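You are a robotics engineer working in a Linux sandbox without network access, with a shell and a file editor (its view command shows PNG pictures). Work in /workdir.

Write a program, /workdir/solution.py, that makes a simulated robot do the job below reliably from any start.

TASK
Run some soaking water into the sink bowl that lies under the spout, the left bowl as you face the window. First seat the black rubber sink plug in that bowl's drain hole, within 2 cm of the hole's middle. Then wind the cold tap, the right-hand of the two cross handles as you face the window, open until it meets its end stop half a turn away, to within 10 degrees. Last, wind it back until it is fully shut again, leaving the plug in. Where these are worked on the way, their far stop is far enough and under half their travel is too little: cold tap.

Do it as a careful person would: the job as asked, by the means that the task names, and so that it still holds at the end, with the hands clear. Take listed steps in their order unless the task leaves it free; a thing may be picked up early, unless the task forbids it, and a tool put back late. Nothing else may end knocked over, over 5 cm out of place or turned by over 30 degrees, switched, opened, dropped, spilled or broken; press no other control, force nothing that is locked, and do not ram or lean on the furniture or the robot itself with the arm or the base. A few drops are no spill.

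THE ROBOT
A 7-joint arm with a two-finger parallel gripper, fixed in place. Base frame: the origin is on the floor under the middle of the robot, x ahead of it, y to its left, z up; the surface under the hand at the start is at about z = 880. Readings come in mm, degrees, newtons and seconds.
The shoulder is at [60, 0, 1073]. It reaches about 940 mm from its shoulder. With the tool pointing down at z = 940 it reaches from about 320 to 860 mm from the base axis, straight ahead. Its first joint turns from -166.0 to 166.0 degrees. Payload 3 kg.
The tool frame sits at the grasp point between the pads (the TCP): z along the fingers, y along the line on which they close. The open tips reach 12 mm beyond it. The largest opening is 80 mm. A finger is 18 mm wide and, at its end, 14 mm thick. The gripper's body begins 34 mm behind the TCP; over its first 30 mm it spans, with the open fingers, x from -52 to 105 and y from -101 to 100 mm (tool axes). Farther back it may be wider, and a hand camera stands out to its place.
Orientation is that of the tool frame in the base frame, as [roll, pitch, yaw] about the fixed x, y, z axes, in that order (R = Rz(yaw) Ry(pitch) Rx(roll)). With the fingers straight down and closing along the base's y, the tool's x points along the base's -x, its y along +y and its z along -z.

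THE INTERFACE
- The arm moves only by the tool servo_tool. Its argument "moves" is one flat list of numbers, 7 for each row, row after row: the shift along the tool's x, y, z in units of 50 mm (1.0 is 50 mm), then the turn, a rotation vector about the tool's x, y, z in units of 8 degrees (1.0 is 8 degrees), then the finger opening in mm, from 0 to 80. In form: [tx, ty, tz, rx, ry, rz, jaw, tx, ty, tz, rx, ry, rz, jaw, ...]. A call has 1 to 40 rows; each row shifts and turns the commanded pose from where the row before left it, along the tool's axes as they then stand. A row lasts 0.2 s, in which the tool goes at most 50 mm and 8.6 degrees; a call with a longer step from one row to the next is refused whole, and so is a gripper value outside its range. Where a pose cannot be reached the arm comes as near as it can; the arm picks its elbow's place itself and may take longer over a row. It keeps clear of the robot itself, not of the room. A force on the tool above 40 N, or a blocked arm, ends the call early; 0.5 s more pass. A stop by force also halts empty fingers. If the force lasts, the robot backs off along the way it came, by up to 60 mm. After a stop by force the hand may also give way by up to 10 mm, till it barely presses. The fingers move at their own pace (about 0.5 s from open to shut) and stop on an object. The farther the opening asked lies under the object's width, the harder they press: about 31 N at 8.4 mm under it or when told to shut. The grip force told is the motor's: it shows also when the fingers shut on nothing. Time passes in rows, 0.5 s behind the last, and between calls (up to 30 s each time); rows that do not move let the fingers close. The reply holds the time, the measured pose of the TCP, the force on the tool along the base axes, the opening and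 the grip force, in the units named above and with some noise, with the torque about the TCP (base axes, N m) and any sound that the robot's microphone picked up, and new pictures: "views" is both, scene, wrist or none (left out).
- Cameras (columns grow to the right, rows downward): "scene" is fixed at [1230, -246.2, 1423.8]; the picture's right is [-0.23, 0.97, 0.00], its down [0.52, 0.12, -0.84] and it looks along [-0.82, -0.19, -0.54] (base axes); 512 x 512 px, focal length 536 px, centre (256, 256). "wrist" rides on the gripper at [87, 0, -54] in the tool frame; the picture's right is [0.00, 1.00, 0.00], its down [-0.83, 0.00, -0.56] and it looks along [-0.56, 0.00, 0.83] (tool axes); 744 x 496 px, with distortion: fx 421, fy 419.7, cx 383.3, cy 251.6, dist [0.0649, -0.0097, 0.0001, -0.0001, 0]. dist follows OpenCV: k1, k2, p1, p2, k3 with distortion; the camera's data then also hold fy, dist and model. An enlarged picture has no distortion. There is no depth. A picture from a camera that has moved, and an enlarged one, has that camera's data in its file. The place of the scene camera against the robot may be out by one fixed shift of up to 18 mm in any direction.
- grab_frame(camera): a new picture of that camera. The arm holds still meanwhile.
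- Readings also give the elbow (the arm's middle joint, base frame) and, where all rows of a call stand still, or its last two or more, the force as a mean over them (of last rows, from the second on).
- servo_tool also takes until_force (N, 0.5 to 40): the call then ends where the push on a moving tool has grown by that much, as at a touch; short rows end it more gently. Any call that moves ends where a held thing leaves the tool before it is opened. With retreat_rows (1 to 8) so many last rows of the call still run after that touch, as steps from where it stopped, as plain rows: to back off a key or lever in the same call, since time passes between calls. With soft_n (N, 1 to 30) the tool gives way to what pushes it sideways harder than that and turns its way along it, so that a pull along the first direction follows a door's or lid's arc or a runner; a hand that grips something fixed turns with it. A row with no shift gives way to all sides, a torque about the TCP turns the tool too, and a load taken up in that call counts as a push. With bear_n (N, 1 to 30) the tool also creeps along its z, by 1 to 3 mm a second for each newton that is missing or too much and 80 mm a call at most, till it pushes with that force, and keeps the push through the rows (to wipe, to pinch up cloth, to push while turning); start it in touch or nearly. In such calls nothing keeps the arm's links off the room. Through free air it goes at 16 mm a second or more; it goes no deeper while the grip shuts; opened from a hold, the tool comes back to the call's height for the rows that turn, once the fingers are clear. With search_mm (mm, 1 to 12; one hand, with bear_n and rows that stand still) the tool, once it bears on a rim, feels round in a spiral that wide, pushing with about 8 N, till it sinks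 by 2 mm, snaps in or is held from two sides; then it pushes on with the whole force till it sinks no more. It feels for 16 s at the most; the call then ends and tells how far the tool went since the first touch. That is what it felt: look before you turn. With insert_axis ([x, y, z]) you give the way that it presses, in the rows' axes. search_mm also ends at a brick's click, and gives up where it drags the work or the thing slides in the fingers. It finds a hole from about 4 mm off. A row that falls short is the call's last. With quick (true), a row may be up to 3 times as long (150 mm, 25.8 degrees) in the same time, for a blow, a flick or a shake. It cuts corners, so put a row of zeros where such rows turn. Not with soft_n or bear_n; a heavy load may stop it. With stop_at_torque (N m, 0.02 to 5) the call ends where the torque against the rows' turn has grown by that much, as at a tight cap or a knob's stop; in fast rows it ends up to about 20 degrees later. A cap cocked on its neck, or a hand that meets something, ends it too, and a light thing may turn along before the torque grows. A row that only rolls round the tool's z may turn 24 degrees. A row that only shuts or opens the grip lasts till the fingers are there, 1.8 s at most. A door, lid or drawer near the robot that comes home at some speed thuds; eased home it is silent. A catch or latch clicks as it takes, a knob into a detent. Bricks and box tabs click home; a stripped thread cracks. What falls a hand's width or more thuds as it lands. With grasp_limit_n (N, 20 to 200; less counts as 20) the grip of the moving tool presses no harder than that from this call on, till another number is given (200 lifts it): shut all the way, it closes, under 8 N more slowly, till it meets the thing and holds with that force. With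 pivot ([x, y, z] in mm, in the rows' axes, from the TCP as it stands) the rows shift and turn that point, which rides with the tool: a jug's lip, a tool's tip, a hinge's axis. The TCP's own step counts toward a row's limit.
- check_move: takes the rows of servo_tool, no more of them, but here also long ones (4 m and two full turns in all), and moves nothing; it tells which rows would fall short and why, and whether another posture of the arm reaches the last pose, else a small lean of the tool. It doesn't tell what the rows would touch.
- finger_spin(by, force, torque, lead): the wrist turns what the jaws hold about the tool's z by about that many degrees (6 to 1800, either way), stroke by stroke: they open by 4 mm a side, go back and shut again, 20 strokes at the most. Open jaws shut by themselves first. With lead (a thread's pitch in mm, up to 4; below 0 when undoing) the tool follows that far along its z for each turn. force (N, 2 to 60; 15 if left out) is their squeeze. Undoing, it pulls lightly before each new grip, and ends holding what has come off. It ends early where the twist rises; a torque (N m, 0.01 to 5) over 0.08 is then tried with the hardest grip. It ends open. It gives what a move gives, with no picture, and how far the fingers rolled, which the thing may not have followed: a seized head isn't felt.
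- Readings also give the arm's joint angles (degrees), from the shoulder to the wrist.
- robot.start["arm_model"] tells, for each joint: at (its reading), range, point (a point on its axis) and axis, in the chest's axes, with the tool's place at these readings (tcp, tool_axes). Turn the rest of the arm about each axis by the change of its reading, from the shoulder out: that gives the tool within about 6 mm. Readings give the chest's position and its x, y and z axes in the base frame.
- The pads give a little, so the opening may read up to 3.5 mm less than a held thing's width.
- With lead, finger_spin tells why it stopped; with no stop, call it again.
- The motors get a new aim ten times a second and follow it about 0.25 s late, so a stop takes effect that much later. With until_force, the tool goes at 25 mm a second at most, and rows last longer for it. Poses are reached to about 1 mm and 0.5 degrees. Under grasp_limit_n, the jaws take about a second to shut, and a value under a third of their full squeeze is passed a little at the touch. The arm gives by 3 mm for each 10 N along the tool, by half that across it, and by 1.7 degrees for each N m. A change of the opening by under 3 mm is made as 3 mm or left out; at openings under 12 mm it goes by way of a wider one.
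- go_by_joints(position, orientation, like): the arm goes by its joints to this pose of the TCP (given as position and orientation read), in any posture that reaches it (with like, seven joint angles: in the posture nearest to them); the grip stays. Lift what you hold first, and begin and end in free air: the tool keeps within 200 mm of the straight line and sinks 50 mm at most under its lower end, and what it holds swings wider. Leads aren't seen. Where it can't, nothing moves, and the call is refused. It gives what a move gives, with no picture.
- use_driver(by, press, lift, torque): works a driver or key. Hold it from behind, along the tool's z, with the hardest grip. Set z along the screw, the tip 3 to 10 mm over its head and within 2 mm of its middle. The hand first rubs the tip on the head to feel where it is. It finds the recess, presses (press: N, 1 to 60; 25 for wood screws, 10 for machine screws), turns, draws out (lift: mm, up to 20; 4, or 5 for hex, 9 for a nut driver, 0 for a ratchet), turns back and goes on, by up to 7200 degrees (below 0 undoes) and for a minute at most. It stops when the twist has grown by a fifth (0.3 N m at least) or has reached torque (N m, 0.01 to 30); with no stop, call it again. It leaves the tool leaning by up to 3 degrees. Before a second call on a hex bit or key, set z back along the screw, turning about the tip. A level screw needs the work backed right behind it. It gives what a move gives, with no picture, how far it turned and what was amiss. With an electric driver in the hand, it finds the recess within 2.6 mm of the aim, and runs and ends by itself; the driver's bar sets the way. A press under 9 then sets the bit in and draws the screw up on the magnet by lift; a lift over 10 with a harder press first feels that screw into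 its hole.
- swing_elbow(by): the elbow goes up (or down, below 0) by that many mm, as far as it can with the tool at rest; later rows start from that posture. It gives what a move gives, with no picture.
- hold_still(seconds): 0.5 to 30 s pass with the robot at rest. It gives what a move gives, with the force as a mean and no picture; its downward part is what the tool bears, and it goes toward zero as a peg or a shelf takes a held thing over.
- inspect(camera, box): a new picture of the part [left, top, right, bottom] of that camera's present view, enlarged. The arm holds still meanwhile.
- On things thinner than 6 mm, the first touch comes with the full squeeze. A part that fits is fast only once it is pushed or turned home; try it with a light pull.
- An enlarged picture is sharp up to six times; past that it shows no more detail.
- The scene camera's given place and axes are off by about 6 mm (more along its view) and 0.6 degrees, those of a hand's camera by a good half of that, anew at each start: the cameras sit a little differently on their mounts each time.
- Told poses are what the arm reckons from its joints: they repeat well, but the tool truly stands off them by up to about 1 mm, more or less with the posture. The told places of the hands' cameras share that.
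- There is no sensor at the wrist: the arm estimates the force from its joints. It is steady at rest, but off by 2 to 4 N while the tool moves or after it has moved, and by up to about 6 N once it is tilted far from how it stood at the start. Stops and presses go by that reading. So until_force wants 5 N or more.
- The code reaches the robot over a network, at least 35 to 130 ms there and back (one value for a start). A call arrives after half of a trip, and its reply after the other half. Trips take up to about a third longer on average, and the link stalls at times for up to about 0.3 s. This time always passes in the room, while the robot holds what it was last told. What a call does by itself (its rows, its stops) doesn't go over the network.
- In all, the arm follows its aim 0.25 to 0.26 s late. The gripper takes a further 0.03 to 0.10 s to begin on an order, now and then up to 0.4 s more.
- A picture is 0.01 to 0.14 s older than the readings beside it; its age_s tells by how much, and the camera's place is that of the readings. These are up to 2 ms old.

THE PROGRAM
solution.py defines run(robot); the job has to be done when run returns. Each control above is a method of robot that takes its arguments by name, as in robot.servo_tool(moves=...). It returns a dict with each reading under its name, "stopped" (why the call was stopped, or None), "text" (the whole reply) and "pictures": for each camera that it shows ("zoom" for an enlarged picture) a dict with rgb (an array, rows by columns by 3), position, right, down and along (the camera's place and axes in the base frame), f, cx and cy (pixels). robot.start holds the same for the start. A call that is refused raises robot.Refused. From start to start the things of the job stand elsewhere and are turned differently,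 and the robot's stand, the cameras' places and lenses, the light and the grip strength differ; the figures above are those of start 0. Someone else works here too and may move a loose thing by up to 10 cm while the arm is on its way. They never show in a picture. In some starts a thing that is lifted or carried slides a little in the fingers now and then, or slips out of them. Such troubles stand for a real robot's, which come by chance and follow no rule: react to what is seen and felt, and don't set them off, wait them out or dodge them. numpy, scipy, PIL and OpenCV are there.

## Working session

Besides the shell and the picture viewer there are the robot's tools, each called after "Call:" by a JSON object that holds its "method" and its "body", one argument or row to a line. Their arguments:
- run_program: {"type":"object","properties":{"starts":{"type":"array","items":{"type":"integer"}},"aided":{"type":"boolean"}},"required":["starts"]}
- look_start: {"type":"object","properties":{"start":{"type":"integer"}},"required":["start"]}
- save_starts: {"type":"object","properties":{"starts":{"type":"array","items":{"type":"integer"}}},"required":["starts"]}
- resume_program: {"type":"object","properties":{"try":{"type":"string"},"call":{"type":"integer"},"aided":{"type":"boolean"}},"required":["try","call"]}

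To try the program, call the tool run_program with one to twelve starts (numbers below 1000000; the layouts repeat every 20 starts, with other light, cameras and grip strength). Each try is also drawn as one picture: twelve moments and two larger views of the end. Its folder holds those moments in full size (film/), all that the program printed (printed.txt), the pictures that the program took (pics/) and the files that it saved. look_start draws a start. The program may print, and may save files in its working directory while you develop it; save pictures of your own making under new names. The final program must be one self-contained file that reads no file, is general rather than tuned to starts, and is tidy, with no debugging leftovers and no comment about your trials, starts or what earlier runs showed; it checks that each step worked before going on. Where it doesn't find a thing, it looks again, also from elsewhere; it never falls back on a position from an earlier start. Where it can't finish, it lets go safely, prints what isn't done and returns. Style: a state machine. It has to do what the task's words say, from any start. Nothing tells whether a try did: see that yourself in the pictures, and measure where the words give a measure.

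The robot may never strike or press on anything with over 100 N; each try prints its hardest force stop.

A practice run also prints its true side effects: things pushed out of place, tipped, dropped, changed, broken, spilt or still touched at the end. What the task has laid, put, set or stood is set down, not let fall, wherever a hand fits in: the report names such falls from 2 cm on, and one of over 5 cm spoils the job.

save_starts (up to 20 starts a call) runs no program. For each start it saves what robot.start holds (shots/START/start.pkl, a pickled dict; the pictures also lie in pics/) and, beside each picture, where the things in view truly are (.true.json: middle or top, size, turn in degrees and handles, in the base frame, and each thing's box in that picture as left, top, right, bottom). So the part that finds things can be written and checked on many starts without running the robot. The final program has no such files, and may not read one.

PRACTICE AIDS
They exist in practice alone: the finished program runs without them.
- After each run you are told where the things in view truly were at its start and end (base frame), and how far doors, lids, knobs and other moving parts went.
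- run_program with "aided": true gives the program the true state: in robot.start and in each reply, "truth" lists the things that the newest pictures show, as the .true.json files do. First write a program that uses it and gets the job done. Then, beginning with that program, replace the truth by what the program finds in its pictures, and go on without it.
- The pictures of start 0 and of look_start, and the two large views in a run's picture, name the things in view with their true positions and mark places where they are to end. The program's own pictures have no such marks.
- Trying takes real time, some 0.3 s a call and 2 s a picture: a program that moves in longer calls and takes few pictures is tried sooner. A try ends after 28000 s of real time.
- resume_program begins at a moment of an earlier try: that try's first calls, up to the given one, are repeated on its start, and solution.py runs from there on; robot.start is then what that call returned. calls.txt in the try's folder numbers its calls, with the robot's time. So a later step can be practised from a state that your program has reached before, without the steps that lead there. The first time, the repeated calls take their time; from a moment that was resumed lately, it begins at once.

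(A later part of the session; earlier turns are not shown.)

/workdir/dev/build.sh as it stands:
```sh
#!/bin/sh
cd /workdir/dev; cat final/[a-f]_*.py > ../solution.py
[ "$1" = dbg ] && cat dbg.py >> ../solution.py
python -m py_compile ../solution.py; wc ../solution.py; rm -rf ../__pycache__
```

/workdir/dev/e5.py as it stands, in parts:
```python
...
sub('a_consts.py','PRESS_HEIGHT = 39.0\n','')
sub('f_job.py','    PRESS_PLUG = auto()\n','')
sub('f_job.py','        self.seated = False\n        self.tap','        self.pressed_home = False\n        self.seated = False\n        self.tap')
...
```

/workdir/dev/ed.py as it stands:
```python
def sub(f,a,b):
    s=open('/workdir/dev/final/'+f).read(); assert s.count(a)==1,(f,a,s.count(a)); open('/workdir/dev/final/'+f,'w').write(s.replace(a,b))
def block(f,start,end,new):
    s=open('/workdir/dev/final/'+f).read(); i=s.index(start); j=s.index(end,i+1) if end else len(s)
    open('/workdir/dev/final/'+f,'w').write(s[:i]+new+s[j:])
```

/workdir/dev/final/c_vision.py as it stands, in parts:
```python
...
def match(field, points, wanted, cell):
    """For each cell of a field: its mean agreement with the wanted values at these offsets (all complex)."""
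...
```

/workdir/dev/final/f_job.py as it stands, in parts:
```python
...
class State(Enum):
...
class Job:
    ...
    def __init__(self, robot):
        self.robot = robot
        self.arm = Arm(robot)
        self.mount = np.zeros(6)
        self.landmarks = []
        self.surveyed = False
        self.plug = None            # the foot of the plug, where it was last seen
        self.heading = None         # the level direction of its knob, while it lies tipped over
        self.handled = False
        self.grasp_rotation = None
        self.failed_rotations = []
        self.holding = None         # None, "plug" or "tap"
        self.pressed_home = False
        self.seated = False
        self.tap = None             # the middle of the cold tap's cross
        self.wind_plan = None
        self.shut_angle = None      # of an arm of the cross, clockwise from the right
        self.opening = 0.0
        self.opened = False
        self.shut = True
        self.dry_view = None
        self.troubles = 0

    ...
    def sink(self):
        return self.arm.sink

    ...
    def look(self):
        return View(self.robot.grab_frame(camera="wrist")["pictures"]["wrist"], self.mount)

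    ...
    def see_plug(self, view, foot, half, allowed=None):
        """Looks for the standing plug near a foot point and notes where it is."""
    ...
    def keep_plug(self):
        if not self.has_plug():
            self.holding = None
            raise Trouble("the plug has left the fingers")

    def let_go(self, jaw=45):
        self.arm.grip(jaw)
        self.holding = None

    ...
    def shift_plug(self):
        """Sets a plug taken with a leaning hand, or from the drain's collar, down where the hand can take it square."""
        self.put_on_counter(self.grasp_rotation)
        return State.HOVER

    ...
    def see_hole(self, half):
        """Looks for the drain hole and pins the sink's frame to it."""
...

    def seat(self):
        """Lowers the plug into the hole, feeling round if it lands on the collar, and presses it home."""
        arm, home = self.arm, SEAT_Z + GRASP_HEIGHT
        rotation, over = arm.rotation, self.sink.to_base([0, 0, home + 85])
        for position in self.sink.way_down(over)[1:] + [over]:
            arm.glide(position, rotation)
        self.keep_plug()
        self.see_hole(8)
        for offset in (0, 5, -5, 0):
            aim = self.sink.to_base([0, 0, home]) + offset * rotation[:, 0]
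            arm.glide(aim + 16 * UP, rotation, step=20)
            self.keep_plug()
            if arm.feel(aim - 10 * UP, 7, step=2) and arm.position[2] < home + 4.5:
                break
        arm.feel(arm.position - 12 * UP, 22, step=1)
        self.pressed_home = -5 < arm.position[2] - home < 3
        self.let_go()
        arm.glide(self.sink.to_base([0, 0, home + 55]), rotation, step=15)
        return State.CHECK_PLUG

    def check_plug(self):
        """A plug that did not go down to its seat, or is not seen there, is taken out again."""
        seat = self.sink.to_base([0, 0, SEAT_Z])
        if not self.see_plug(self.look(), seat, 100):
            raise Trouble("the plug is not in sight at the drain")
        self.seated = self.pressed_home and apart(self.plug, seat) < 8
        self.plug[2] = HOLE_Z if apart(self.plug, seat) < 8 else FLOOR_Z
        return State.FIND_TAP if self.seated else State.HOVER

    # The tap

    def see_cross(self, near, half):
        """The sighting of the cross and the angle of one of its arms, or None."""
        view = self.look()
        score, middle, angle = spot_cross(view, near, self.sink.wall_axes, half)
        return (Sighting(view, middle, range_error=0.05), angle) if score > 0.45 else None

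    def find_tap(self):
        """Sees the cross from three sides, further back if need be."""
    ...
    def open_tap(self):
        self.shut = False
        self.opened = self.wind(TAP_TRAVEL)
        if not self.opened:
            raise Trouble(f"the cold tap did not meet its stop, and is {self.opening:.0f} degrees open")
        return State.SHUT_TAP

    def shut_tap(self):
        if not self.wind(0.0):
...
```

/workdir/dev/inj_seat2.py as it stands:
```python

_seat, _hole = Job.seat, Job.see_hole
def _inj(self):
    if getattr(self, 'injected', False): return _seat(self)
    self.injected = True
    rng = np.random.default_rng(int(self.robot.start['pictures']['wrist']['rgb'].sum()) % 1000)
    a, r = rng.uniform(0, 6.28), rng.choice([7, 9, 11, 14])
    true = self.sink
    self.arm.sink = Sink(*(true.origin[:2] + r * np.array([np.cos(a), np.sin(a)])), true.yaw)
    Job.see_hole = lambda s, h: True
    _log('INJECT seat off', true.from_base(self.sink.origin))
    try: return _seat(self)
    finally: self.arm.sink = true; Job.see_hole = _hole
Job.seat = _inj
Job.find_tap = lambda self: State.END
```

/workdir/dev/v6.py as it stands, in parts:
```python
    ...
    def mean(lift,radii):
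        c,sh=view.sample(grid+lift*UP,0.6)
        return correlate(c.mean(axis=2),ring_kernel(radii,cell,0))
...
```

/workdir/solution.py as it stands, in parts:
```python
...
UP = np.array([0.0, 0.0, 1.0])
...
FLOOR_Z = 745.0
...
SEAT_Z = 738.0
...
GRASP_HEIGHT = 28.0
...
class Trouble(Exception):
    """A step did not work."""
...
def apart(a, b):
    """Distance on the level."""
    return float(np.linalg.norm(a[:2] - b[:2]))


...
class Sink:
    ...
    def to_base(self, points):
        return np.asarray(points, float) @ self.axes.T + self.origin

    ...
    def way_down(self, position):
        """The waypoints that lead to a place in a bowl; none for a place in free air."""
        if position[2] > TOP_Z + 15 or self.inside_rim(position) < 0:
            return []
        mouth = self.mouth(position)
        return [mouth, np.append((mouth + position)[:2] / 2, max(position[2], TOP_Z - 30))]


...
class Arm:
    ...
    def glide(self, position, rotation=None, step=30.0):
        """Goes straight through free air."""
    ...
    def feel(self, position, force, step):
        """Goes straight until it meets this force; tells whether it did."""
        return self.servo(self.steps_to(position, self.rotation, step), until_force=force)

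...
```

Call:
{"method": "run_program", "body": {
  "starts": [64,71,82,85,88,89,93,94],
  "aided": true
}}

```text
start 64: the program ran to its end; ended at 137 s after 89 calls; force stops 0; side effects: none; picture: runs/024_start64/film.png
truly, at the start (base frame, mm): sink plug middle [113.0, -380.0, 895.0], turned -23.0 degrees; left bowl plug hole top [212.0, -726.0, 738.0], turned 180.0 degrees; cold tap middle [-18.0, -826.0, 1049.0], turned to 0.0 degrees (shut 0.0, open 180.0); swivel spout middle [146.0, -828.0, 1215.0], turned to 0.0 degrees (shut 0.0, open 104.0); hot tap middle [158.0, -826.0, 1036.0], turned to 0.0 degrees (shut 0.0, open 180.0)
truly, at the end (base frame, mm): sink plug middle [211.0, -726.0, 753.0], turned -9.0 degrees; left bowl plug hole top [212.0, -726.0, 738.0], turned 180.0 degrees; cold tap middle [-18.0, -826.0, 1049.0], turned to 0.0 degrees (shut 0.0, open 180.0); hot tap middle [158.0, -826.0, 1036.0], turned to 0.0 degrees (shut 0.0, open 180.0); swivel spout middle [146.0, -828.0, 1215.0], turned to 0.0 degrees (shut 0.0, open 104.0)
truly, parts that move: cold tap turns from 0 (shut) to 180 (open) degrees: 0 at the start, 0 to 0 on the way, 0 at the end; swivel spout turns from 0 (shut) to 104 (open) degrees: 0 at the start, 0 to 0 on the way, 0 at the end; hot tap turns from 0 (shut) to 180 (open) degrees: 0 at the start, 0 to 0 on the way, 0 at the end
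Not done: the cold tap was not wound open to its stop.

start 71: the program ran to its end; ended at 90 s after 47 calls; force stops 0; side effects: none; picture: runs/024_start71/film.png
truly, at the start (base frame, mm): sink plug middle [305.0, -123.0, 895.0], turned -70.0 degrees; left bowl plug hole top [726.0, 112.0, 738.0], turned -90.0 degrees; cold tap middle [825.0, -118.0, 1049.0], turned to 0.0 degrees (shut 0.0, open 180.0)
truly, at the end (base frame, mm): sink plug middle [726.0, 105.0, 757.0], turned -129.0 degrees; left bowl plug hole top [726.0, 112.0, 738.0], turned -90.0 degrees; cold tap middle [825.0, -118.0, 1049.0], turned to 0.0 degrees (shut 0.0, open 180.0); hot tap middle [826.0, 58.0, 1036.0], turned to 0.0 degrees (shut 0.0, open 180.0); swivel spout middle [828.0, 47.0, 1215.0], turned to 0.0 degrees (shut 0.0, open 104.0)
truly, parts that move: cold tap turns from 0 (shut) to 180 (open) degrees: 0 at the start, 0 to 0 on the way, 0 at the end; hot tap turns from 0 (shut) to 180 (open) degrees: 0 at the start, 0 to 0 on the way, 0 at the end; swivel spout turns from 0 (shut) to 104 (open) degrees: 0 at the start, 0 to 0 on the way, 0 at the end
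Not done: the cold tap was not wound open to its stop.

start 82: the program ran to its end; ended at 142 s after 92 calls; force stops 0; side effects: none; picture: runs/024_start82/film.png
truly, at the start (base frame, mm): sink plug middle [118.0, -427.0, 895.0], turned 146.0 degrees; left bowl plug hole top [262.0, -726.0, 738.0], turned -180.0 degrees; cold tap middle [32.0, -826.0, 1049.0], turned to 0.0 degrees (shut 0.0, open 180.0); swivel spout middle [197.0, -828.0, 1215.0], turned to 0.0 degrees (shut 0.0, open 104.0)
truly, at the end (base frame, mm): sink plug middle [263.0, -726.0, 753.0], turned 147.0 degrees; left bowl plug hole top [262.0, -726.0, 738.0], turned -180.0 degrees; cold tap middle [32.0, -826.0, 1049.0], turned to 0.0 degrees (shut 0.0, open 180.0); swivel spout middle [197.0, -828.0, 1215.0], turned to 0.0 degrees (shut 0.0, open 104.0)
truly, parts that move: cold tap turns from 0 (shut) to 180 (open) degrees: 0 at the start, 0 to 0 on the way, 0 at the end; swivel spout turns from 0 (shut) to 104 (open) degrees: 0 at the start, 0 to 0 on the way, 0 at the end; hot tap turns from 0 (shut) to 180 (open) degrees: 0 at the start, 0 to 0 on the way, 0 at the end
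Not done: the cold tap was not wound open to its stop.

start 85: the program ran to its end; ended at 182 s after 96 calls; force stops 0; side effects: none; picture: runs/024_start85/film.png
truly, at the start (base frame, mm): sink plug middle [265.0, 181.0, 895.0], turned -30.0 degrees; left bowl plug hole top [726.0, 312.0, 738.0], turned -90.0 degrees; cold tap middle [826.0, 82.0, 1049.0], turned to 0.0 degrees (shut 0.0, open 180.0); swivel spout middle [828.0, 247.0, 1215.0], turned to 0.0 degrees (shut 0.0, open 104.0)
truly, at the end (base frame, mm): sink plug middle [727.0, 311.0, 753.0], turned -52.0 degrees; left bowl plug hole top [726.0, 312.0, 738.0], turned -90.0 degrees; cold tap middle [826.0, 82.0, 1049.0], turned to 0.0 degrees (shut 0.0, open 180.0); hot tap middle [826.0, 258.0, 1036.0], turned to 0.0 degrees (shut 0.0, open 180.0); swivel spout middle [828.0, 247.0, 1215.0], turned to 0.0 degrees (shut 0.0, open 104.0)
truly, parts that move: cold tap turns from 0 (shut) to 180 (open) degrees: 0 at the start, 0 to 0 on the way, 0 at the end; swivel spout turns from 0 (shut) to 104 (open) degrees: 0 at the start, 0 to 0 on the way, 0 at the end; hot tap turns from 0 (shut) to 180 (open) degrees: 0 at the start, 0 to 0 on the way, 0 at the end
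Not done: the cold tap was not wound open to its stop.

start 88: the program ran to its end; ended at 117 s after 57 calls; force stops 0; side effects: none; picture: runs/024_start88/film.png
truly, at the start (base frame, mm): sink plug middle [290.0, -98.0, 895.0], turned 103.0 degrees; left bowl plug hole top [776.0, 62.0, 738.0], turned -90.0 degrees; cold tap middle [875.0, -168.0, 1049.0], turned to 0.0 degrees (shut 0.0, open 180.0)
truly, at the end (base frame, mm): sink plug middle [775.0, 61.0, 753.0], turned 58.0 degrees; left bowl plug hole top [776.0, 62.0, 738.0], turned -90.0 degrees; cold tap middle [875.0, -168.0, 1049.0], turned to 0.0 degrees (shut 0.0, open 180.0); hot tap middle [876.0, 8.0, 1036.0], turned to 0.0 degrees (shut 0.0, open 180.0); swivel spout middle [878.0, -3.0, 1215.0], turned to 0.0 degrees (shut 0.0, open 104.0)
truly, parts that move: cold tap turns from 0 (shut) to 180 (open) degrees: 0 at the start, 0 to 0 on the way, 0 at the end; hot tap turns from 0 (shut) to 180 (open) degrees: 0 at the start, 0 to 0 on the way, 0 at the end; swivel spout turns from 0 (shut) to 104 (open) degrees: 0 at the start, 0 to 0 on the way, 0 at the end
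Not done: the cold tap was not wound open to its stop.

start 89: the program ran to its end; ended at 70 s after 41 calls; force stops 0; side effects: none; picture: runs/024_start89/film.png
truly, at the start (base frame, mm): sink plug middle [404.0, -36.0, 895.0], turned 42.0 degrees; left bowl plug hole top [726.0, 162.0, 738.0], turned -90.0 degrees; cold tap middle [825.0, -68.0, 1049.0], turned to 0.0 degrees (shut 0.0, open 180.0); swivel spout middle [828.0, 97.0, 1215.0], turned to 0.0 degrees (shut 0.0, open 104.0); hot tap middle [826.0, 108.0, 1036.0], turned to 0.0 degrees (shut 0.0, open 180.0)
truly, at the end (base frame, mm): sink plug middle [725.0, 160.0, 753.0], turned 71.0 degrees; left bowl plug hole top [726.0, 162.0, 738.0], turned -90.0 degrees; cold tap middle [825.0, -68.0, 1049.0], turned to 0.0 degrees (shut 0.0, open 180.0); hot tap middle [826.0, 108.0, 1036.0], turned to 0.0 degrees (shut 0.0, open 180.0); swivel spout middle [828.0, 97.0, 1215.0], turned to 0.0 degrees (shut 0.0, open 104.0)
truly, parts that move: cold tap turns from 0 (shut) to 180 (open) degrees: 0 at the start, 0 to 0 on the way, 0 at the end; swivel spout turns from 0 (shut) to 104 (open) degrees: 0 at the start, 0 to 0 on the way, 0 at the end; hot tap turns from 0 (shut) to 180 (open) degrees: 0 at the start, 0 to 0 on the way, 0 at the end
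Not done: the cold tap was not wound open to its stop.

start 93: the program ran to its end; ended at 169 s after 109 calls; force stops 0; side effects: none; picture: runs/024_start93/film.png
truly, at the start (base frame, mm): sink plug middle [286.0, -397.0, 895.0], turned -111.0 degrees; left bowl plug hole top [262.0, -776.0, 738.0], turned -180.0 degrees; cold tap middle [32.0, -876.0, 1049.0], turned to 0.0 degrees (shut 0.0, open 180.0)
truly, at the end (base frame, mm): sink plug middle [263.0, -777.0, 753.0], turned 176.0 degrees; left bowl plug hole top [262.0, -776.0, 738.0], turned -180.0 degrees; cold tap middle [32.0, -876.0, 1049.0], turned to 0.0 degrees (shut 0.0, open 180.0); hot tap middle [208.0, -876.0, 1036.0], turned to 0.0 degrees (shut 0.0, open 180.0); swivel spout middle [197.0, -878.0, 1215.0], turned to 0.0 degrees (shut 0.0, open 104.0)
truly, parts that move: cold tap turns from 0 (shut) to 180 (open) degrees: 0 at the start, 0 to 0 on the way, 0 at the end; hot tap turns from 0 (shut) to 180 (open) degrees: 0 at the start, 0 to 0 on the way, 0 at the end; swivel spout turns from 0 (shut) to 104 (open) degrees: 0 at the start, 0 to 0 on the way, 0 at the end
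Not done: the cold tap was not wound open to its stop.

start 94: the program ran to its end; ended at 117 s after 58 calls; force stops 0; side effects: none; picture: runs/024_start94/film.png
truly, at the start (base frame, mm): sink plug middle [270.0, -130.0, 895.0], turned -165.0 degrees; left bowl plug hole top [699.0, -328.0, 738.0], turned -135.0 degrees; cold tap middle [606.0, -561.0, 1049.0], turned to 0.0 degrees (shut 0.0, open 180.0); pot lid middle [183.0, -829.0, 1023.0], turned -130.0 degrees
truly, at the end (base frame, mm): sink plug middle [697.0, -333.0, 757.0], turned 119.0 degrees; left bowl plug hole top [699.0, -328.0, 738.0], turned -135.0 degrees; cold tap middle [606.0, -561.0, 1049.0], turned to 0.0 degrees (shut 0.0, open 180.0); hot tap middle [731.0, -437.0, 1036.0], turned to 0.0 degrees (shut 0.0, open 180.0); swivel spout middle [725.0, -446.0, 1215.0], turned to 0.0 degrees (shut 0.0, open 104.0)
truly, parts that move: cold tap turns from 0 (shut) to 180 (open) degrees: 0 at the start, 0 to 0 on the way, 0 at the end; hot tap turns from 0 (shut) to 180 (open) degrees: 0 at the start, 0 to 0 on the way, 0 at the end; swivel spout turns from 0 (shut) to 104 (open) degrees: 0 at the start, 0 to 0 on the way, 0 at the end
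Not done: the cold tap was not wound open to its stop.
```

```bash
cd /workdir; for d in runs/024_*; do echo == $d; grep -h 'INJECT\|!!!' $d/log.txt | cut -c1-130; grep -B2 '^SEAT ->' $d/log.txt | grep feel | cut -c1-60;  grep -B14 '^CHECK_PLUG' $d/log.txt | grep 'TRUE\|^CHECK' | cut -c1-75; grep '    pinch' $d/log.txt | sed 's/.* F /F /; s/ T .* w / w /' | tr '\n' ' '; echo; done
```

```text
== runs/024_start64
INJECT seat off [10.5  9.3  0. ]
    feel  True [  0.6  -0.2 773.1] F [0.0, -0.6, 0.2] T [-0.
    feel  True [ -0.2  -0.5 766.5] F [0.1, 0.8, 1.7] T [0.1,
    TRUE plug [ 263. -648.  931.] [-75.  50. 931.] 0 [ 0.  0. 10.]
    TRUE plug [ 217. -731.  759.] [  5.9   3.5 759. ] 23 [-3.  2.  9.]
CHECK_PLUG -> HOVER t 77.8 [  9.8   9.6 821.2] w 45.4 q [-72.  55.  -8.  71
    TRUE plug [ 263. -651.  931.] [-74.1  49.5 931. ] 0 [ 0.  0. 10.]
    TRUE plug [ 213. -725.  838.] [  0.1  -0.4 838. ] 0 [ 0.  0. 10.]
    TRUE plug [ 211. -726.  753.] [  0.2  -1.8 753. ] 0 [ 0.  0. 10.]
CHECK_PLUG -> FIND_TAP t 137.3 [ -0.1   0.2 819.7] w 44.5 q [-73.  53.  -7.
F [2.3, -0.8, 0.9] w 14.6 12.3 F [0.0, -1.1, 0.4] w 14.0 12.4 F [0.3, -2.4, 0.2] w 14.6 10.8 
== runs/024_start71
INJECT seat off [-4.5 -5.4  0. ]
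    feel  False [  2.7   3.1 768.7] F [0.2, 3.5, 14.1] T [-0
    TRUE plug [652. 169. 932.] [-74.4  51.5 932. ] 7 [-1.  0. 10.]
    TRUE plug [726. 105. 757.] [ -1.2  -4.2 757. ] 13 [ 0.  3. 10.]
CHECK_PLUG -> FIND_TAP t 89.4 [ -4.5  -5.4 821.1] w 44.7 q [ 7. 40.  2. 98.
F [0.5, 0.3, 1.0] w 15.1 8.6 
== runs/024_start82
INJECT seat off [-0.2 11.   0. ]
    feel  False [  0.9  -2.6 770.4] F [-8.1, 7.2, 16.3] T [0
    feel  True [  0.3  -0.4 765.9] F [-1.2, 2.8, 2.5] T [0.0
    TRUE plug [ 316. -648.  931.] [-75.  52. 931.] 3 [ 0.  0. 10.]
    TRUE plug [ 273. -728.  758.] [  0.6  11.9 758. ] 16 [-2.  0.  9.]
CHECK_PLUG -> HOVER t 78.4 [ -0.5  11.9 820.8] w 45.1 q [-71.  56.  -4.  69
    TRUE plug [ 314. -653.  932.] [-74.4  52.9 932. ] 0 [ 0.  0. 10.]
    TRUE plug [ 264. -726.  838.] [ -0.8   2.9 838. ] 0 [ 0.  0. 10.]
    TRUE plug [ 263. -726.  753.] [ -0.4   2.1 753. ] 0 [ 0.  0. 10.]
CHECK_PLUG -> FIND_TAP t 142.0 [  0.6  -0.4 820.5] w 45.1 q [-71.  55.  -5.
F [0.8, 0.5, 0.8] w 14.9 10.8 F [0.0, 1.3, 1.4] w 14.7 12.4 F [-0.5, 0.3, -0.3] w 15.0 10.6 
== runs/024_start85
INJECT seat off [-3.8 -5.9  0. ]
    feel  True [  0.2   0.6 769.5] F [-0.3, 0.8, 3.9] T [-0.
    feel  False [  1.5  -0.2 766.4] F [-6.4, -2.4, 18.7] T [
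    TRUE plug [653. 372. 932.] [-76.4  52.5 932. ] 9 [ 1.  1. 10.]
    TRUE plug [724. 310. 753.] [ -3.8  -2.9 753. ] 0 [ 0.  0. 10.]
CHECK_PLUG -> HOVER t 112.8 [ -3.4  -5.6 820. ] w 45.2 q [ 30.  51.  -7.  7
    TRUE plug [653. 364. 931.] [-75.2  50.6 931. ] 3 [ 0.  0. 10.]
    TRUE plug [727. 312. 837.] [ -0.7  -1.1 837. ] 3 [ 0.  0. 10.]
    TRUE plug [727. 311. 753.] [ -0.1  -1.2 753. ] 0 [ 0.  0. 10.]
CHECK_PLUG -> FIND_TAP t 182.3 [ -0.5  -0.3 821. ] w 44.7 q [ 30.  51.  -6.
F [-0.6, 1.1, 1.5] w 14.8 8.6 F [0.4, 0.6, 0.5] w 14.8 9.3 F [0.1, 1.2, 1.2] w 14.5 11.1 
== runs/024_start88
INJECT seat off [-6.9 -5.8  0. ]
    feel  True [ -0.1   5.  765.7] F [-0.9, 0.4, -0.2] T [0.
    TRUE plug [705. 116. 932.] [-74.4  52.5 932. ] 1 [-1.  0. 10.]
    TRUE plug [775.  61. 753.] [ -0.4   0.9 753. ] 0 [ 0.  0. 10.]
CHECK_PLUG -> FIND_TAP t 116.4 [ -6.6  -6.8 821.5] w 44.5 q [ 4. 46.  0. 87
F [0.2, 0.8, -1.1] w 14.6 11.7 F [0.0, 1.6, -1.7] w 14.4 12.9 
== runs/024_start89
INJECT seat off [ 0.5 -9.   0. ]
    feel  True [ -0.4   6.2 766.5] F [-2.2, 1.7, 2.2] T [-0.
    TRUE plug [645. 217. 932.] [-75.4  53.5 932. ] 0 [ 0.  0. 10.]
    TRUE plug [725. 160. 753.] [ -0.5  -1.4 753. ] 0 [ 0.  0. 10.]
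CHECK_PLUG -> FIND_TAP t 69.7 [  0.6  -9.6 821.1] w 45.0 q [11. 42.  2. 94.
F [-0.5, 0.9, 4.4] w 14.8 12.1 
== runs/024_start93
INJECT seat off [11.3 -8.3  0. ]
    feel  False [ -1.1   0.3 774.2] F [1.1, 1.3, 15.6] T [0.
    feel  False [  1.7   0.3 765.9] F [-0.8, 6.3, 15.4] T [-
    TRUE plug [ 258. -782.  759.] [  6.8  -4.  759. ] 22 [2. 3. 9.]
CHECK_PLUG -> HOVER t 87.3 [ 10.6  -8.7 819.8] w 44.6 q [-75.  72.  -2.  40
    TRUE plug [ 313. -701.  932.] [-74.6  50.4 932. ] 2 [ 0.  0. 10.]
    TRUE plug [ 263. -776.  837.] [  0.8   0.9 837. ] 4 [ 0.  1. 10.]
    TRUE plug [ 263. -777.  753.] [  1.7   0.9 753. ] 0 [ 0.  0. 10.]
CHECK_PLUG -> FIND_TAP t 169.1 [  0.5  -0.6 821.1] w 45.1 q [-73.  69.  -4.
F [0.4, 0.8, 0.0] w 14.3 13.2 F [0.2, 0.4, 0.0] w 14.3 13.7 F [-0.9, 0.7, 0.9] w 14.3 13.3 
== runs/024_start94
INJECT seat off [  4.  -10.3   0. ]
    feel  False [  0.6   7.1 768.5] F [1.3, 0.2, 6.3] T [-0.
    TRUE plug [ 685. -232.  933.] [-75.5  53.  933. ] 0 [ 0.  0. 10.]
    TRUE plug [ 697. -333.  757.] [  0.8  -4.3 757. ] 12 [2. 2. 9.]
CHECK_PLUG -> FIND_TAP t 116.9 [  4.2 -10.6 821.4] w 45.0 q [-28.  48.  -0.
F [0.7, -1.0, 1.5] w 14.5 9.6 F [0.3, 0.2, 0.3] w 14.8 8.5 
```

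```bash
cd /workdir; python - <<'EOF'
import glob,re,numpy as np
nat=[];inj=[]
for f in sorted(glob.glob('runs/*/log.txt')):
    L=open(f).read().split('\n')
    for i,l in enumerate(L):
        if l.startswith('CARRY -> SEAT'):
            seg=[]
            for m in L[i+1:]:
                if re.match(r'[A-Z_]+ ->',m): break
                seg.append(m)
            z=[float(re.search(r'\[([^\]]*)\]',m).group(1).split()[2]) for m in seg if 'feel' in m]
            if not z: continue
            (inj if any('INJECT seat' in m for m in seg) else nat).append((z,f[5:-8]))
a=np.array([z[0] for z,_ in nat]); print(len(a),a.mean(),a.std(),np.sort(a)[:5],np.sort(a)[-12:])
for z,f in nat:
    if z[0]>768.3: print('nat',f,z)
for z,f in inj: print('inj',f,z)
EOF
```

```text
104 766.8836538461538 1.8190821109370892 [763.3 765.  765.3 765.3 765.3] [768.  768.1 768.3 768.4 768.9 770.4 772.8 772.8 772.9 773.  773.9 774.3]
nat 014_start130 [773.9, 774.7, 768.4, 767.0]
nat 017_start42 [768.9, 768.8]
nat 019_start67 [768.4, 767.0]
nat 020_start64 [772.8, 772.1, 778.0, 773.1, 772.0]
nat 020_start73 [772.8, 773.2, 773.1, 770.1, 767.1]
nat 021_start64 [770.4, 770.1]
nat 021_start70 [774.3, 773.1, 779.7, 773.0, 770.6]
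nat 022_start80 [772.9, 767.4, 767.4]
nat 022_start80 [773.0, 767.4, 766.1]
inj 020_start61 [772.5, 772.5, 772.6, 772.4, 772.4]
inj 020_start63 [772.3, 773.2, 772.5, 772.4, 770.5]
inj 020_start64 [773.9, 773.9, 774.0, 773.7, 772.3]
inj 020_start68 [765.8, 765.7]
inj 020_start71 [775.0, 774.6, 774.7, 774.7, 771.1]
inj 020_start73 [775.4]
inj 021_start64 [774.8, 774.8, 774.5, 774.8, 774.4]
inj 021_start65 [766.0, 766.0]
inj 021_start70 [772.5, 772.4, 772.6, 772.4, 770.8]
inj 021_start71 [772.3, 766.4, 766.3]
inj 023_start64 [774.8, 775.1, 774.0, 775.0, 774.3]
inj 023_start70 [772.5, 772.2, 765.5, 765.4]
inj 023_start71 [772.4, 770.4, 768.2]
inj 023_start82 [774.5, 774.7, 773.6, 774.3, 773.6]
inj 023_start83 [773.6, 767.9, 767.7]
inj 023_start85 [772.8, 770.0, 768.8]
inj 023_start86 [772.2, 765.4, 765.2]
inj 024_start64 [773.6, 773.1, 773.2, 773.2, 773.1]
inj 024_start71 [773.0, 771.5, 773.4, 772.2, 768.7]
inj 024_start82 [773.4, 773.7, 772.3, 772.3, 770.4]
inj 024_start85 [769.5, 769.5]
inj 024_start88 [772.7, 766.2, 765.7]
inj 024_start89 [773.6, 766.8, 766.5]
inj 024_start93 [774.1, 768.2, 774.7, 774.7, 774.2]
inj 024_start94 [772.4, 769.3, 768.5]
```

```bash
cd /workdir/dev; cat > e8.py <<'EOF'
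from ed import *
sub('f_job.py','        self.pressed_home = False\n','')
block('f_job.py','    def seat(self):','    # The tap\n','''    def seat(self):
        """Lowers the plug into the hole and presses it home. One that keeps landing on the collar hangs askew."""
        arm, home = self.arm, SEAT_Z + GRASP_HEIGHT
        rotation, over = arm.rotation, self.sink.to_base([0, 0, home + 85])
        for position in self.sink.way_down(over)[1:] + [over]:
            arm.glide(position, rotation)
        self.keep_plug()
        self.see_hole(8)
        for offset in (0, 5, -5):
            aim = self.sink.to_base([0, 0, home]) + offset * rotation[:, 0]
            arm.glide(aim + 16 * UP, rotation, step=20)
            self.keep_plug()
            if arm.feel(aim - 10 * UP, 7, step=2) and arm.position[2] < home + 2.6:
                arm.feel(arm.position - 12 * UP, 22, step=1)
                self.let_go()
                arm.glide(self.sink.to_base([0, 0, home + 55]), rotation, step=15)
                return State.CHECK_PLUG
        arm.glide(over, rotation, step=20)
        return State.SHIFT_PLUG

    def check_plug(self):
        seat = self.sink.to_base([0, 0, SEAT_Z])
        if not self.see_plug(self.look(), seat, 100):
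            raise Trouble("the plug is not in sight at the drain")
        self.seated = apart(self.plug, seat) < 8
        self.plug[2] = FLOOR_Z
        return State.FIND_TAP if self.seated else State.HOVER

''')
sub('f_job.py','''"""Sets a plug taken with a leaning hand, or from the drain's collar, down where the hand can take it square."""''',
 '''"""Sets a plug that is not square in the fingers down where the hand can take it upright."""''')
EOF
python e8.py; ./build.sh dbg; cat inj_seat2.py >> ../solution.py; python -m py_compile ../solution.py; rm -rf ../__pycache__; grep -A12 'CARRY -> SEAT' ../runs/022_start80/log.txt | grep -B4 -A2 'feel  True.* 77[23]' | cut -c1-130 | head -16
```

```text
 1271  7486 60027 ../solution.py
CARRY -> SEAT t 52.3 [-75.   55.4 945.2] w 12.2 q [-16.  36.  -8.  85.   5.  59. 102.]
    TRUE plug [ 728. -368.  840.] [ -0.6  -7.  840. ] 10 [ 2. -1. 10.]
    spot_hole 0.65 [ 734.2 -363.5  740. ]
    trace_disc [ 733.7 -363.7  740. ] 22.8 0.67
    feel  True [  0.8  -0.2 772.9] F [-0.7, -1.1, 2.5] T [0.21, -0.09, 0.29] w 12.0 29.4
    feel  True [ -1.    5.3 767.4] F [1.5, 0.8, 1.6] T [-0.01, 0.12, 0.21] w 12.0 29.0
    feel  True [ -1.2   5.4 767.4] F [-1.5, 2.0, 4.9] T [-0.05, 0.03, 0.17] w 12.0 28.8
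--
CARRY -> SEAT t 288.5 [-74.5  50.2 944.6] w 12.2 q [-19.  36.  -5.  85.   4.  59. 102.]
    TRUE plug [ 731. -370.  839.] [  2.7  -6.7 839. ] 10 [-2.  1. 10.]
    spot_hole 0.66 [ 734.6 -362.6  740. ]
    trace_disc [ 733.9 -363.4  740. ] 22.8 0.62
    feel  True [  0.3   0.7 773. ] F [0.3, -0.4, 3.5] T [0.22, 0.03, 0.11] w 12.2 29.3
    feel  True [ -0.9   4.8 767.4] F [0.3, 0.1, 2.4] T [0.04, 0.06, 0.16] w 12.2 29.0
    feel  False [  1.5   5.2 766.1] F [-2.1, -0.7, 17.7] T [0.21, 0.13, 0.24] w 12.5 28.9
```

Call:
{"method": "run_program", "body": {
  "starts": [71,94,82,93,90,95],
  "aided": true
}}

```text
start 71: the program ran to its end; ended at 121 s after 70 calls; force stops 0; side effects: none; picture: runs/025_start71/film.png
truly, at the start (base frame, mm): sink plug middle [305.0, -123.0, 895.0], turned -70.0 degrees; left bowl plug hole top [726.0, 112.0, 738.0], turned -90.0 degrees; cold tap middle [825.0, -118.0, 1049.0], turned to 0.0 degrees (shut 0.0, open 180.0)
truly, at the end (base frame, mm): sink plug middle [726.0, 112.0, 753.0], turned -113.0 degrees; left bowl plug hole top [726.0, 112.0, 738.0], turned -90.0 degrees; cold tap middle [825.0, -118.0, 1049.0], turned to 0.0 degrees (shut 0.0, open 180.0); hot tap middle [826.0, 58.0, 1036.0], turned to 0.0 degrees (shut 0.0, open 180.0); swivel spout middle [828.0, 47.0, 1215.0], turned to 0.0 degrees (shut 0.0, open 104.0)
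truly, parts that move: cold tap turns from 0 (shut) to 180 (open) degrees: 0 at the start, 0 to 0 on the way, 0 at the end; hot tap turns from 0 (shut) to 180 (open) degrees: 0 at the start, 0 to 0 on the way, 0 at the end; swivel spout turns from 0 (shut) to 104 (open) degrees: 0 at the start, 0 to 0 on the way, 0 at the end
Not done: the cold tap was not wound open to its stop.

start 94: the program ran to its end; ended at 116 s after 57 calls; force stops 0; side effects: none; picture: runs/025_start94/film.png
truly, at the start (base frame, mm): sink plug middle [270.0, -130.0, 895.0], turned -165.0 degrees; left bowl plug hole top [699.0, -328.0, 738.0], turned -135.0 degrees; cold tap middle [606.0, -561.0, 1049.0], turned to 0.0 degrees (shut 0.0, open 180.0); pot lid middle [183.0, -829.0, 1023.0], turned -130.0 degrees
truly, at the end (base frame, mm): sink plug middle [699.0, -330.0, 753.0], turned -151.0 degrees; left bowl plug hole top [699.0, -328.0, 738.0], turned -135.0 degrees; cold tap middle [606.0, -561.0, 1049.0], turned to 0.0 degrees (shut 0.0, open 180.0); hot tap middle [731.0, -437.0, 1036.0], turned to 0.0 degrees (shut 0.0, open 180.0); swivel spout middle [725.0, -446.0, 1215.0], turned to 0.0 degrees (shut 0.0, open 104.0)
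truly, parts that move: cold tap turns from 0 (shut) to 180 (open) degrees: 0 at the start, 0 to 0 on the way, 0 at the end; hot tap turns from 0 (shut) to 180 (open) degrees: 0 at the start, 0 to 0 on the way, 0 at the end; swivel spout turns from 0 (shut) to 104 (open) degrees: 0 at the start, 0 to 0 on the way, 0 at the end
Not done: the cold tap was not wound open to its stop.

start 82: the program ran to its end; ended at 117 s after 76 calls; force stops 0; side effects: none; picture: runs/025_start82/film.png
truly, at the start (base frame, mm): sink plug middle [118.0, -427.0, 895.0], turned 146.0 degrees; left bowl plug hole top [262.0, -726.0, 738.0], turned -180.0 degrees; cold tap middle [32.0, -826.0, 1049.0], turned to 0.0 degrees (shut 0.0, open 180.0); swivel spout middle [197.0, -828.0, 1215.0], turned to 0.0 degrees (shut 0.0, open 104.0)
truly, at the end (base frame, mm): sink plug middle [262.0, -728.0, 753.0], turned 148.0 degrees; left bowl plug hole top [262.0, -726.0, 738.0], turned -180.0 degrees; cold tap middle [32.0, -826.0, 1049.0], turned to 0.0 degrees (shut 0.0, open 180.0); swivel spout middle [197.0, -828.0, 1215.0], turned to 0.0 degrees (shut 0.0, open 104.0)
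truly, parts that move: cold tap turns from 0 (shut) to 180 (open) degrees: 0 at the start, 0 to 0 on the way, 0 at the end; swivel spout turns from 0 (shut) to 104 (open) degrees: 0 at the start, 0 to 0 on the way, 0 at the end; hot tap turns from 0 (shut) to 180 (open) degrees: 0 at the start, 0 to 0 on the way, 0 at the end
Not done: the cold tap was not wound open to its stop.

start 93: the program ran to its end; ended at 122 s after 74 calls; force stops 0; side effects: none; picture: runs/025_start93/film.png
truly, at the start (base frame, mm): sink plug middle [286.0, -397.0, 895.0], turned -111.0 degrees; left bowl plug hole top [262.0, -776.0, 738.0], turned -180.0 degrees; cold tap middle [32.0, -876.0, 1049.0], turned to 0.0 degrees (shut 0.0, open 180.0)
truly, at the end (base frame, mm): sink plug middle [262.0, -776.0, 753.0], turned -139.0 degrees; left bowl plug hole top [262.0, -776.0, 738.0], turned -180.0 degrees; cold tap middle [32.0, -876.0, 1049.0], turned to 0.0 degrees (shut 0.0, open 180.0); hot tap middle [208.0, -876.0, 1036.0], turned to 0.0 degrees (shut 0.0, open 180.0); swivel spout middle [197.0, -878.0, 1215.0], turned to 0.0 degrees (shut 0.0, open 104.0)
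truly, parts that move: cold tap turns from 0 (shut) to 180 (open) degrees: 0 at the start, 0 to 0 on the way, 0 at the end; hot tap turns from 0 (shut) to 180 (open) degrees: 0 at the start, 0 to 0 on the way, 0 at the end; swivel spout turns from 0 (shut) to 104 (open) degrees: 0 at the start, 0 to 0 on the way, 0 at the end
Not done: the cold tap was not wound open to its stop.

start 90: the program ran to its end; ended at 78 s after 44 calls; force stops 0; side effects: none; picture: runs/025_start90/film.png
truly, at the start (base frame, mm): sink plug middle [566.0, -119.0, 895.0], turned 0.0 degrees; left bowl plug hole top [699.0, -399.0, 738.0], turned -135.0 degrees; cold tap middle [606.0, -632.0, 1049.0], turned to 0.0 degrees (shut 0.0, open 180.0)
truly, at the end (base frame, mm): sink plug middle [699.0, -397.0, 753.0], turned -9.0 degrees; left bowl plug hole top [699.0, -399.0, 738.0], turned -135.0 degrees; cold tap middle [606.0, -632.0, 1049.0], turned to 0.0 degrees (shut 0.0, open 180.0); hot tap middle [731.0, -507.0, 1036.0], turned to 0.0 degrees (shut 0.0, open 180.0); swivel spout middle [725.0, -517.0, 1215.0], turned to 0.0 degrees (shut 0.0, open 104.0)
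truly, parts that move: cold tap turns from 0 (shut) to 180 (open) degrees: 0 at the start, 0 to 0 on the way, 0 at the end; swivel spout turns from 0 (shut) to 104 (open) degrees: 0 at the start, 0 to 0 on the way, 0 at the end; hot tap turns from 0 (shut) to 180 (open) degrees: 0 at the start, 0 to 0 on the way, 0 at the end
Not done: the cold tap was not wound open to its stop.

start 95: the program ran to its end; ended at 97 s after 58 calls; force stops 0; side effects: none; picture: runs/025_start95/film.png
truly, at the start (base frame, mm): sink plug middle [429.0, -292.0, 895.0], turned 107.0 degrees; left bowl plug hole top [726.0, 112.0, 738.0], turned -90.0 degrees; cold tap middle [826.0, -118.0, 1049.0], turned to 0.0 degrees (shut 0.0, open 180.0)
truly, at the end (base frame, mm): sink plug middle [728.0, 114.0, 753.0], turned 77.0 degrees; left bowl plug hole top [726.0, 112.0, 738.0], turned -90.0 degrees; cold tap middle [826.0, -118.0, 1049.0], turned to 0.0 degrees (shut 0.0, open 180.0); hot tap middle [826.0, 58.0, 1036.0], turned to 0.0 degrees (shut 0.0, open 180.0); swivel spout middle [828.0, 47.0, 1215.0], turned to 0.0 degrees (shut 0.0, open 104.0)
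truly, parts that move: cold tap turns from 0 (shut) to 180 (open) degrees: 0 at the start, 0 to 0 on the way, 0 at the end; swivel spout turns from 0 (shut) to 104 (open) degrees: 0 at the start, 0 to 0 on the way, 0 at the end; hot tap turns from 0 (shut) to 180 (open) degrees: 0 at the start, 0 to 0 on the way, 0 at the end
Not done: the cold tap was not wound open to its stop.
```

```bash
cd /workdir/dev; cat > e9.py <<'EOF'
from ed import *
sub('f_job.py','''degrees open")
        return State.SHUT_TAP
''','''degrees open")
        print(f"The cold tap met its stop after {self.opening:.0f} degrees.")
        return State.SHUT_TAP
''')
EOF
python e9.py; ./build.sh; cd ..; awk 'length>130{print FILENAME": "FNR": "length}' solution.py; python -m pyflakes solution.py 2>&1 | head; python - <<'EOF'
import re,ast
s=open('/workdir/solution.py').read(); t=ast.parse(s)
names=[n.name for n in ast.walk(t) if isinstance(n,(ast.FunctionDef,ast.ClassDef))]+[x.id for n in t.body if isinstance(n,ast.Assign) for x in n.targets if isinstance(x,ast.Name)]
print([n for n in names if len(re.findall(r'\b'+n+r'\b',s))<2 and n.upper() not in s])
attrs=set(re.findall(r'self\.(\w+) *[,=]',s)); print([a for a in attrs if len(re.findall(r'\.'+a+r'\b',s))<2])
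EOF
sed -n '/^class State/,/# The tap$/p' solution.py | sed -n '85,330p'
```

```text
 1228  7122 57211 ../solution.py
solution.py: 286: 136
python3.13: No module named pyflakes
[]
['wind_plan']
        position = sink.to_base([-420, np.clip(BOWL_MIDDLES[:, 1].mean(), ahead - 200, ahead + 200) + aside, 1340])
        rotation = tool_axes(-UP - 0.12 * sink.u, -sink.u)
        self.arm.travel(plan_pose(self.arm, position, [rotation], "a place to look from")[1])
        return self.look()

    # The sink

    def locate_sink(self):
        """A first fix from the start pictures; failing that, from the camera turned to other sides."""
        fits = [spot_sink(View(picture)) for picture in self.robot.start["pictures"].values()]
        way = 1 if self.arm.q[6] < 0 else -1
        for angle in (75, 75, -225):
            if max(score for score, _ in fits) > 0.45:
                break
            self.arm.roll(way * angle, 15)
            fits.append(spot_sink(self.look()))
        score, sink = max(fits, key=lambda fit: fit[0])
        if score < 0.3:
            raise Trouble("the sink is not in sight")
        self.arm.sink = sink
        return State.SURVEY

    def survey(self):
        """A close fix from over the counter, with both bowls in the picture; one far from the last fix is taken again."""
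        fits = []
        for aside in (0, -200, 200):
            fits.append(spot_sink(self.look_over(aside)))
            score, sink = max(fits, key=lambda fit: fit[0])
            if score > 0.6:
                break
        if score < 0.5:
            raise Trouble("the bowls are not in sight")
        self.surveyed = apart(sink.origin, self.sink.origin) < 100 and abs(wrap(sink.yaw - self.sink.yaw)) < 5
        self.arm.sink = sink
        return State.FIND_PLUG if self.surveyed else State.SURVEY

    # The plug

    def see_plug(self, view, foot, half, allowed=None):
        """Looks for the standing plug near a foot point and notes where it is."""
        score, flange = spot_plug(view, foot + FLANGE_HEIGHT * UP, half, allowed)
        if score <= 0.37 and foot[2] < TOP_Z and apart(foot, self.sink.origin) < half:
            score, flange = spot_leaning(view, self.sink.to_base([0, 0, SEAT_Z]))
        seen = score > 0.37
        if seen:
            self.plug, self.heading = flange - FLANGE_HEIGHT * UP, None
        return seen

    def see_tipped(self, view, ground, half, allowed):
        """Looks for the plug tipped over, and notes how it lies unless an upright one fits better."""
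        score, flange, heading = spot_tipped(view, ground + TIPPED_FLANGE_HEIGHT * UP, half, allowed)
        seen = score > max(0.45, spot_plug(view, ground + FLANGE_HEIGHT * UP, half, allowed)[0])
        if seen:
            self.plug, self.heading = flange - TIPPED_FLANGE_HEIGHT * UP, turn(UP, heading)[:, 0]
        return seen

    def searches(self):
        """Pictures of the counter and then of the bowls, each from up to three places, with the area to search."""
        arm, sink = self.arm, self.sink
        for aside in (0, 200, -200):
            yield self.look_over(aside), sink.to_base([-370, -125, TOP_Z]), 700, sink.on_counter
        rotations = [hand_down(turn(UP, yaw) @ sink.u, -25) for yaw in (-15, 0, 15)]
        for middle in BOWL_MIDDLES:
            for aside in (0, -100, 100):
                position = sink.to_base([BOWL_MOUTH_U, middle[1] + aside, CARRY_Z + 50])
                if any(arm.postures(position, rotation) for rotation in rotations):
                    arm.travel(plan_pose(arm, position, rotations, "a place over the bowl")[1])
                    yield self.look(), sink.to_base([*middle, FLOOR_Z]), 260, sink.in_bowl

    def find_plug(self):
        """A plug that has been in the fingers before may have tipped over."""
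        self.arm.grip(80)
        for view, *area in self.searches():
            self.dry_view = self.dry_view or view
            if self.handled and self.see_tipped(view, *area):
                return State.TAKE_TIPPED
            if self.see_plug(view, *area):
                return State.HOVER
        raise Trouble("the plug is not in sight")

    def hover(self):
        """Brings the hand over the plug and looks whether it is still there."""
        aim = self.plug
        rotation, posture = plan_knob_grasp(self.arm, aim + GRASP_HEIGHT * UP, self.failed_rotations)
        self.grasp_rotation = rotation
        self.arm.go(aim + GRASP_HEIGHT * UP - PLUG_STAND_OFF * rotation[:, 2], rotation, posture)
        if not self.see_plug(self.look(), aim, 130):
            return self.try_again(State.FIND_PLUG)
        if apart(self.plug, aim) > 20:
            return State.HOVER
        return State.GRASP if self.landmarks or aim[2] < TOP_Z else State.CALIBRATE

    def try_again(self, state):
        """The next attempt at the plug comes from another side."""
        if self.grasp_rotation is not None:
            self.failed_rotations.append(self.grasp_rotation)
        return state

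    def calibrate(self):
        """Sees the plug from three sides, which tells both its place and the error of the camera's mount."""
        arm, sightings = self.arm, []
        fans = [[arm.q + angle * np.eye(7)[6] for angle in angles] for angles in ((-70, 70, 0), (140, 70, 0), (-140, -70, 0))]
        for q in max(fans, key=lambda fan: min(min(arm.room(q), 5 * arm.chain.margin(q), 25) for q in fan)):
            arm.travel(q)
            view = self.look()
            if not self.see_plug(view, self.plug, 130):
                return self.try_again(State.HOVER)
            flange, radius, share = trace_disc(view, self.plug + FLANGE_HEIGHT * UP, LEVEL, FLANGE_RADIUS)
            if share < 0.4:
                return self.try_again(State.HOVER)
            sightings.append(Sighting(view, flange, FLANGE_RADIUS / radius))
        landmarks = [(TOP_Z + FLANGE_HEIGHT, 0.7, sightings)]
        mount, flange, misfit = adjust(landmarks)
        if misfit > 4:
            return self.try_again(State.HOVER)
        self.mount, self.landmarks, self.plug = mount, landmarks, np.append(flange[:2], TOP_Z)
        return State.HOVER

    def grasp(self):
        """Lowers the fingers round the knob, watching that the plug stays put, and lifts it."""
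        arm, aim, rotation = self.arm, self.plug, self.grasp_rotation
        knob = aim + GRASP_HEIGHT * UP
        arm.grip(45)
        arm.glide(knob - 25 * rotation[:, 2], rotation, step=15)
        if self.see_plug(self.look(), aim, 40) and apart(self.plug, aim) < 4 and self.pick_up(knob):
            square = rotation[2, 2] < -0.999 and apart(aim, self.sink.origin) > 30
            return State.CARRY if square else State.SHIFT_PLUG
        arm.glide(knob - PLUG_STAND_OFF * rotation[:, 2], step=15)
        return self.try_again(State.HOVER)

    def take_tipped(self):
        """Takes a tipped plug by its flange."""
        arm, flange = self.arm, self.plug + TIPPED_FLANGE_HEIGHT * UP
        rotation, posture = plan_rim_grasp(arm, flange, self.heading, self.failed_rotations)
        self.grasp_rotation = rotation
        over = flange - PLUG_STAND_OFF * rotation[:, 2]
        arm.go(over, rotation, posture)
        if self.pick_up(flange):
            return State.RIGHT_PLUG
        arm.glide(over, step=15)
        return self.try_again(State.FIND_PLUG)

    def pick_up(self, aim):
        """Feels its way to a grasp point, shuts the fingers and lifts; tells whether they hold the plug."""
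        arm, jaw = self.arm, self.arm.jaw
        if arm.feel(aim, 10, step=5):
            arm.glide(arm.position - 2 * arm.rotation[:, 2])
        if arm.position[2] > aim[2] + 8:
            return False
        arm.pinch(12)
        arm.grip(0)
        self.holding, self.handled = "plug", True
        arm.glide(arm.position + (CARRY_Z - TOP_Z - GRASP_HEIGHT) * UP, step=10)
        if not self.has_plug():
            self.let_go(jaw)
        return self.holding is not None

    def has_plug(self):
        return 7 < self.arm.width < (22 if self.heading is None else 60)

    def keep_plug(self):
        if not self.has_plug():
            self.holding = None
            raise Trouble("the plug has left the fingers")

    def let_go(self, jaw=45):
        self.arm.grip(jaw)
        self.holding = None

    def put_down(self):
        """Lowers the plug until it stands, and lets it go there."""
        arm = self.arm
        ground = FLOOR_Z if self.sink.inside_rim(arm.position) > 0 else TOP_Z
        arm.feel(np.append(arm.position[:2], ground + GRASP_HEIGHT - 12 * (self.heading is None)), 7, step=2.5)
        self.let_go(45 if arm.width < RIM_GRIP_WIDTH else 70)
        self.plug = np.append(arm.position[:2], ground)
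        arm.glide(arm.position + 45 * UP, step=15)

    def put_on_counter(self, rotation):
        """Sets the plug down in front of the bowls, with the hand leaning as in this rotation."""
        arm, position = self.arm, self.sink.to_base([*FREE_SPOT, CARRY_Z])
        arm.convey(plan_pose(arm, position, [turn(UP, yaw) @ rotation for yaw in range(0, 360, 20)], "the counter")[1])
        self.keep_plug()
        self.put_down()

    def shift_plug(self):
        """Sets a plug that is not square in the fingers down where the hand can take it upright."""
        self.put_on_counter(self.grasp_rotation)
        return State.HOVER

    def right_plug(self):
        """Sets a tipped plug down with its knob raised, so that it settles on its foot.

        The grip has squared it up: the fingers lie on its rim, or, if they are nearer together, on its faces.
        """
        arm = self.arm
        square = arm.rotation[:, 1] if arm.width < RIM_GRIP_WIDTH else cross(arm.rotation[:, 1], UP)
        heading = square * np.sign(square @ self.heading)
        self.put_on_counter(plan_righting(arm, self.sink.to_base([*FREE_SPOT, TOP_Z + GRASP_HEIGHT]), heading))
        return State.FIND_PLUG

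    def carry(self):
        """Takes the plug low over the counter to the left bowl, and finds the drain hole."""
        arm, sink = self.arm, self.sink
        rotation, posture = plan_seat(arm)
        if sink.inside_rim(arm.position) < 0:
            arm.convey(arm.posture_like(posture, sink.to_base([-320, 50, CARRY_Z]), rotation))
            self.keep_plug()
        for aside in (0, 40, 80):
            arm.convey(arm.posture_like(posture, sink.mouth(sink.origin) + aside * sink.v, rotation))
            self.keep_plug()
            if self.see_hole(60):
                return State.SEAT
        raise Trouble("the drain hole is not in sight")

    def see_hole(self, half):
        """Looks for the drain hole and pins the sink's frame to it."""
        view = self.look()
        score, hole = spot_hole(view, self.sink.to_base([0, 0, HOLE_Z]), half)
        hole, radius, share = trace_disc(view, hole, LEVEL, HOLE_RADIUS)
        seen = score > 0.45 and share > 0.45 and abs(radius - HOLE_RADIUS) < 1
        if seen:
            self.arm.sink = Sink(*hole[:2], self.sink.yaw)
        return seen

    def seat(self):
        """Lowers the plug into the hole and presses it home. One that keeps landing on the collar hangs askew."""
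        arm, home = self.arm, SEAT_Z + GRASP_HEIGHT
        rotation, over = arm.rotation, self.sink.to_base([0, 0, home + 85])
        for position in self.sink.way_down(over)[1:] + [over]:
            arm.glide(position, rotation)
        self.keep_plug()
        self.see_hole(8)
        for offset in (0, 5, -5):
            aim = self.sink.to_base([0, 0, home]) + offset * rotation[:, 0]
            arm.glide(aim + 16 * UP, rotation, step=20)
            self.keep_plug()
            if arm.feel(aim - 10 * UP, 7, step=2) and arm.position[2] < home + 2.6:
                arm.feel(arm.position - 12 * UP, 22, step=1)
                self.let_go()
                arm.glide(self.sink.to_base([0, 0, home + 55]), rotation, step=15)
                return State.CHECK_PLUG
        arm.glide(over, rotation, step=20)
        return State.SHIFT_PLUG

    def check_plug(self):
```

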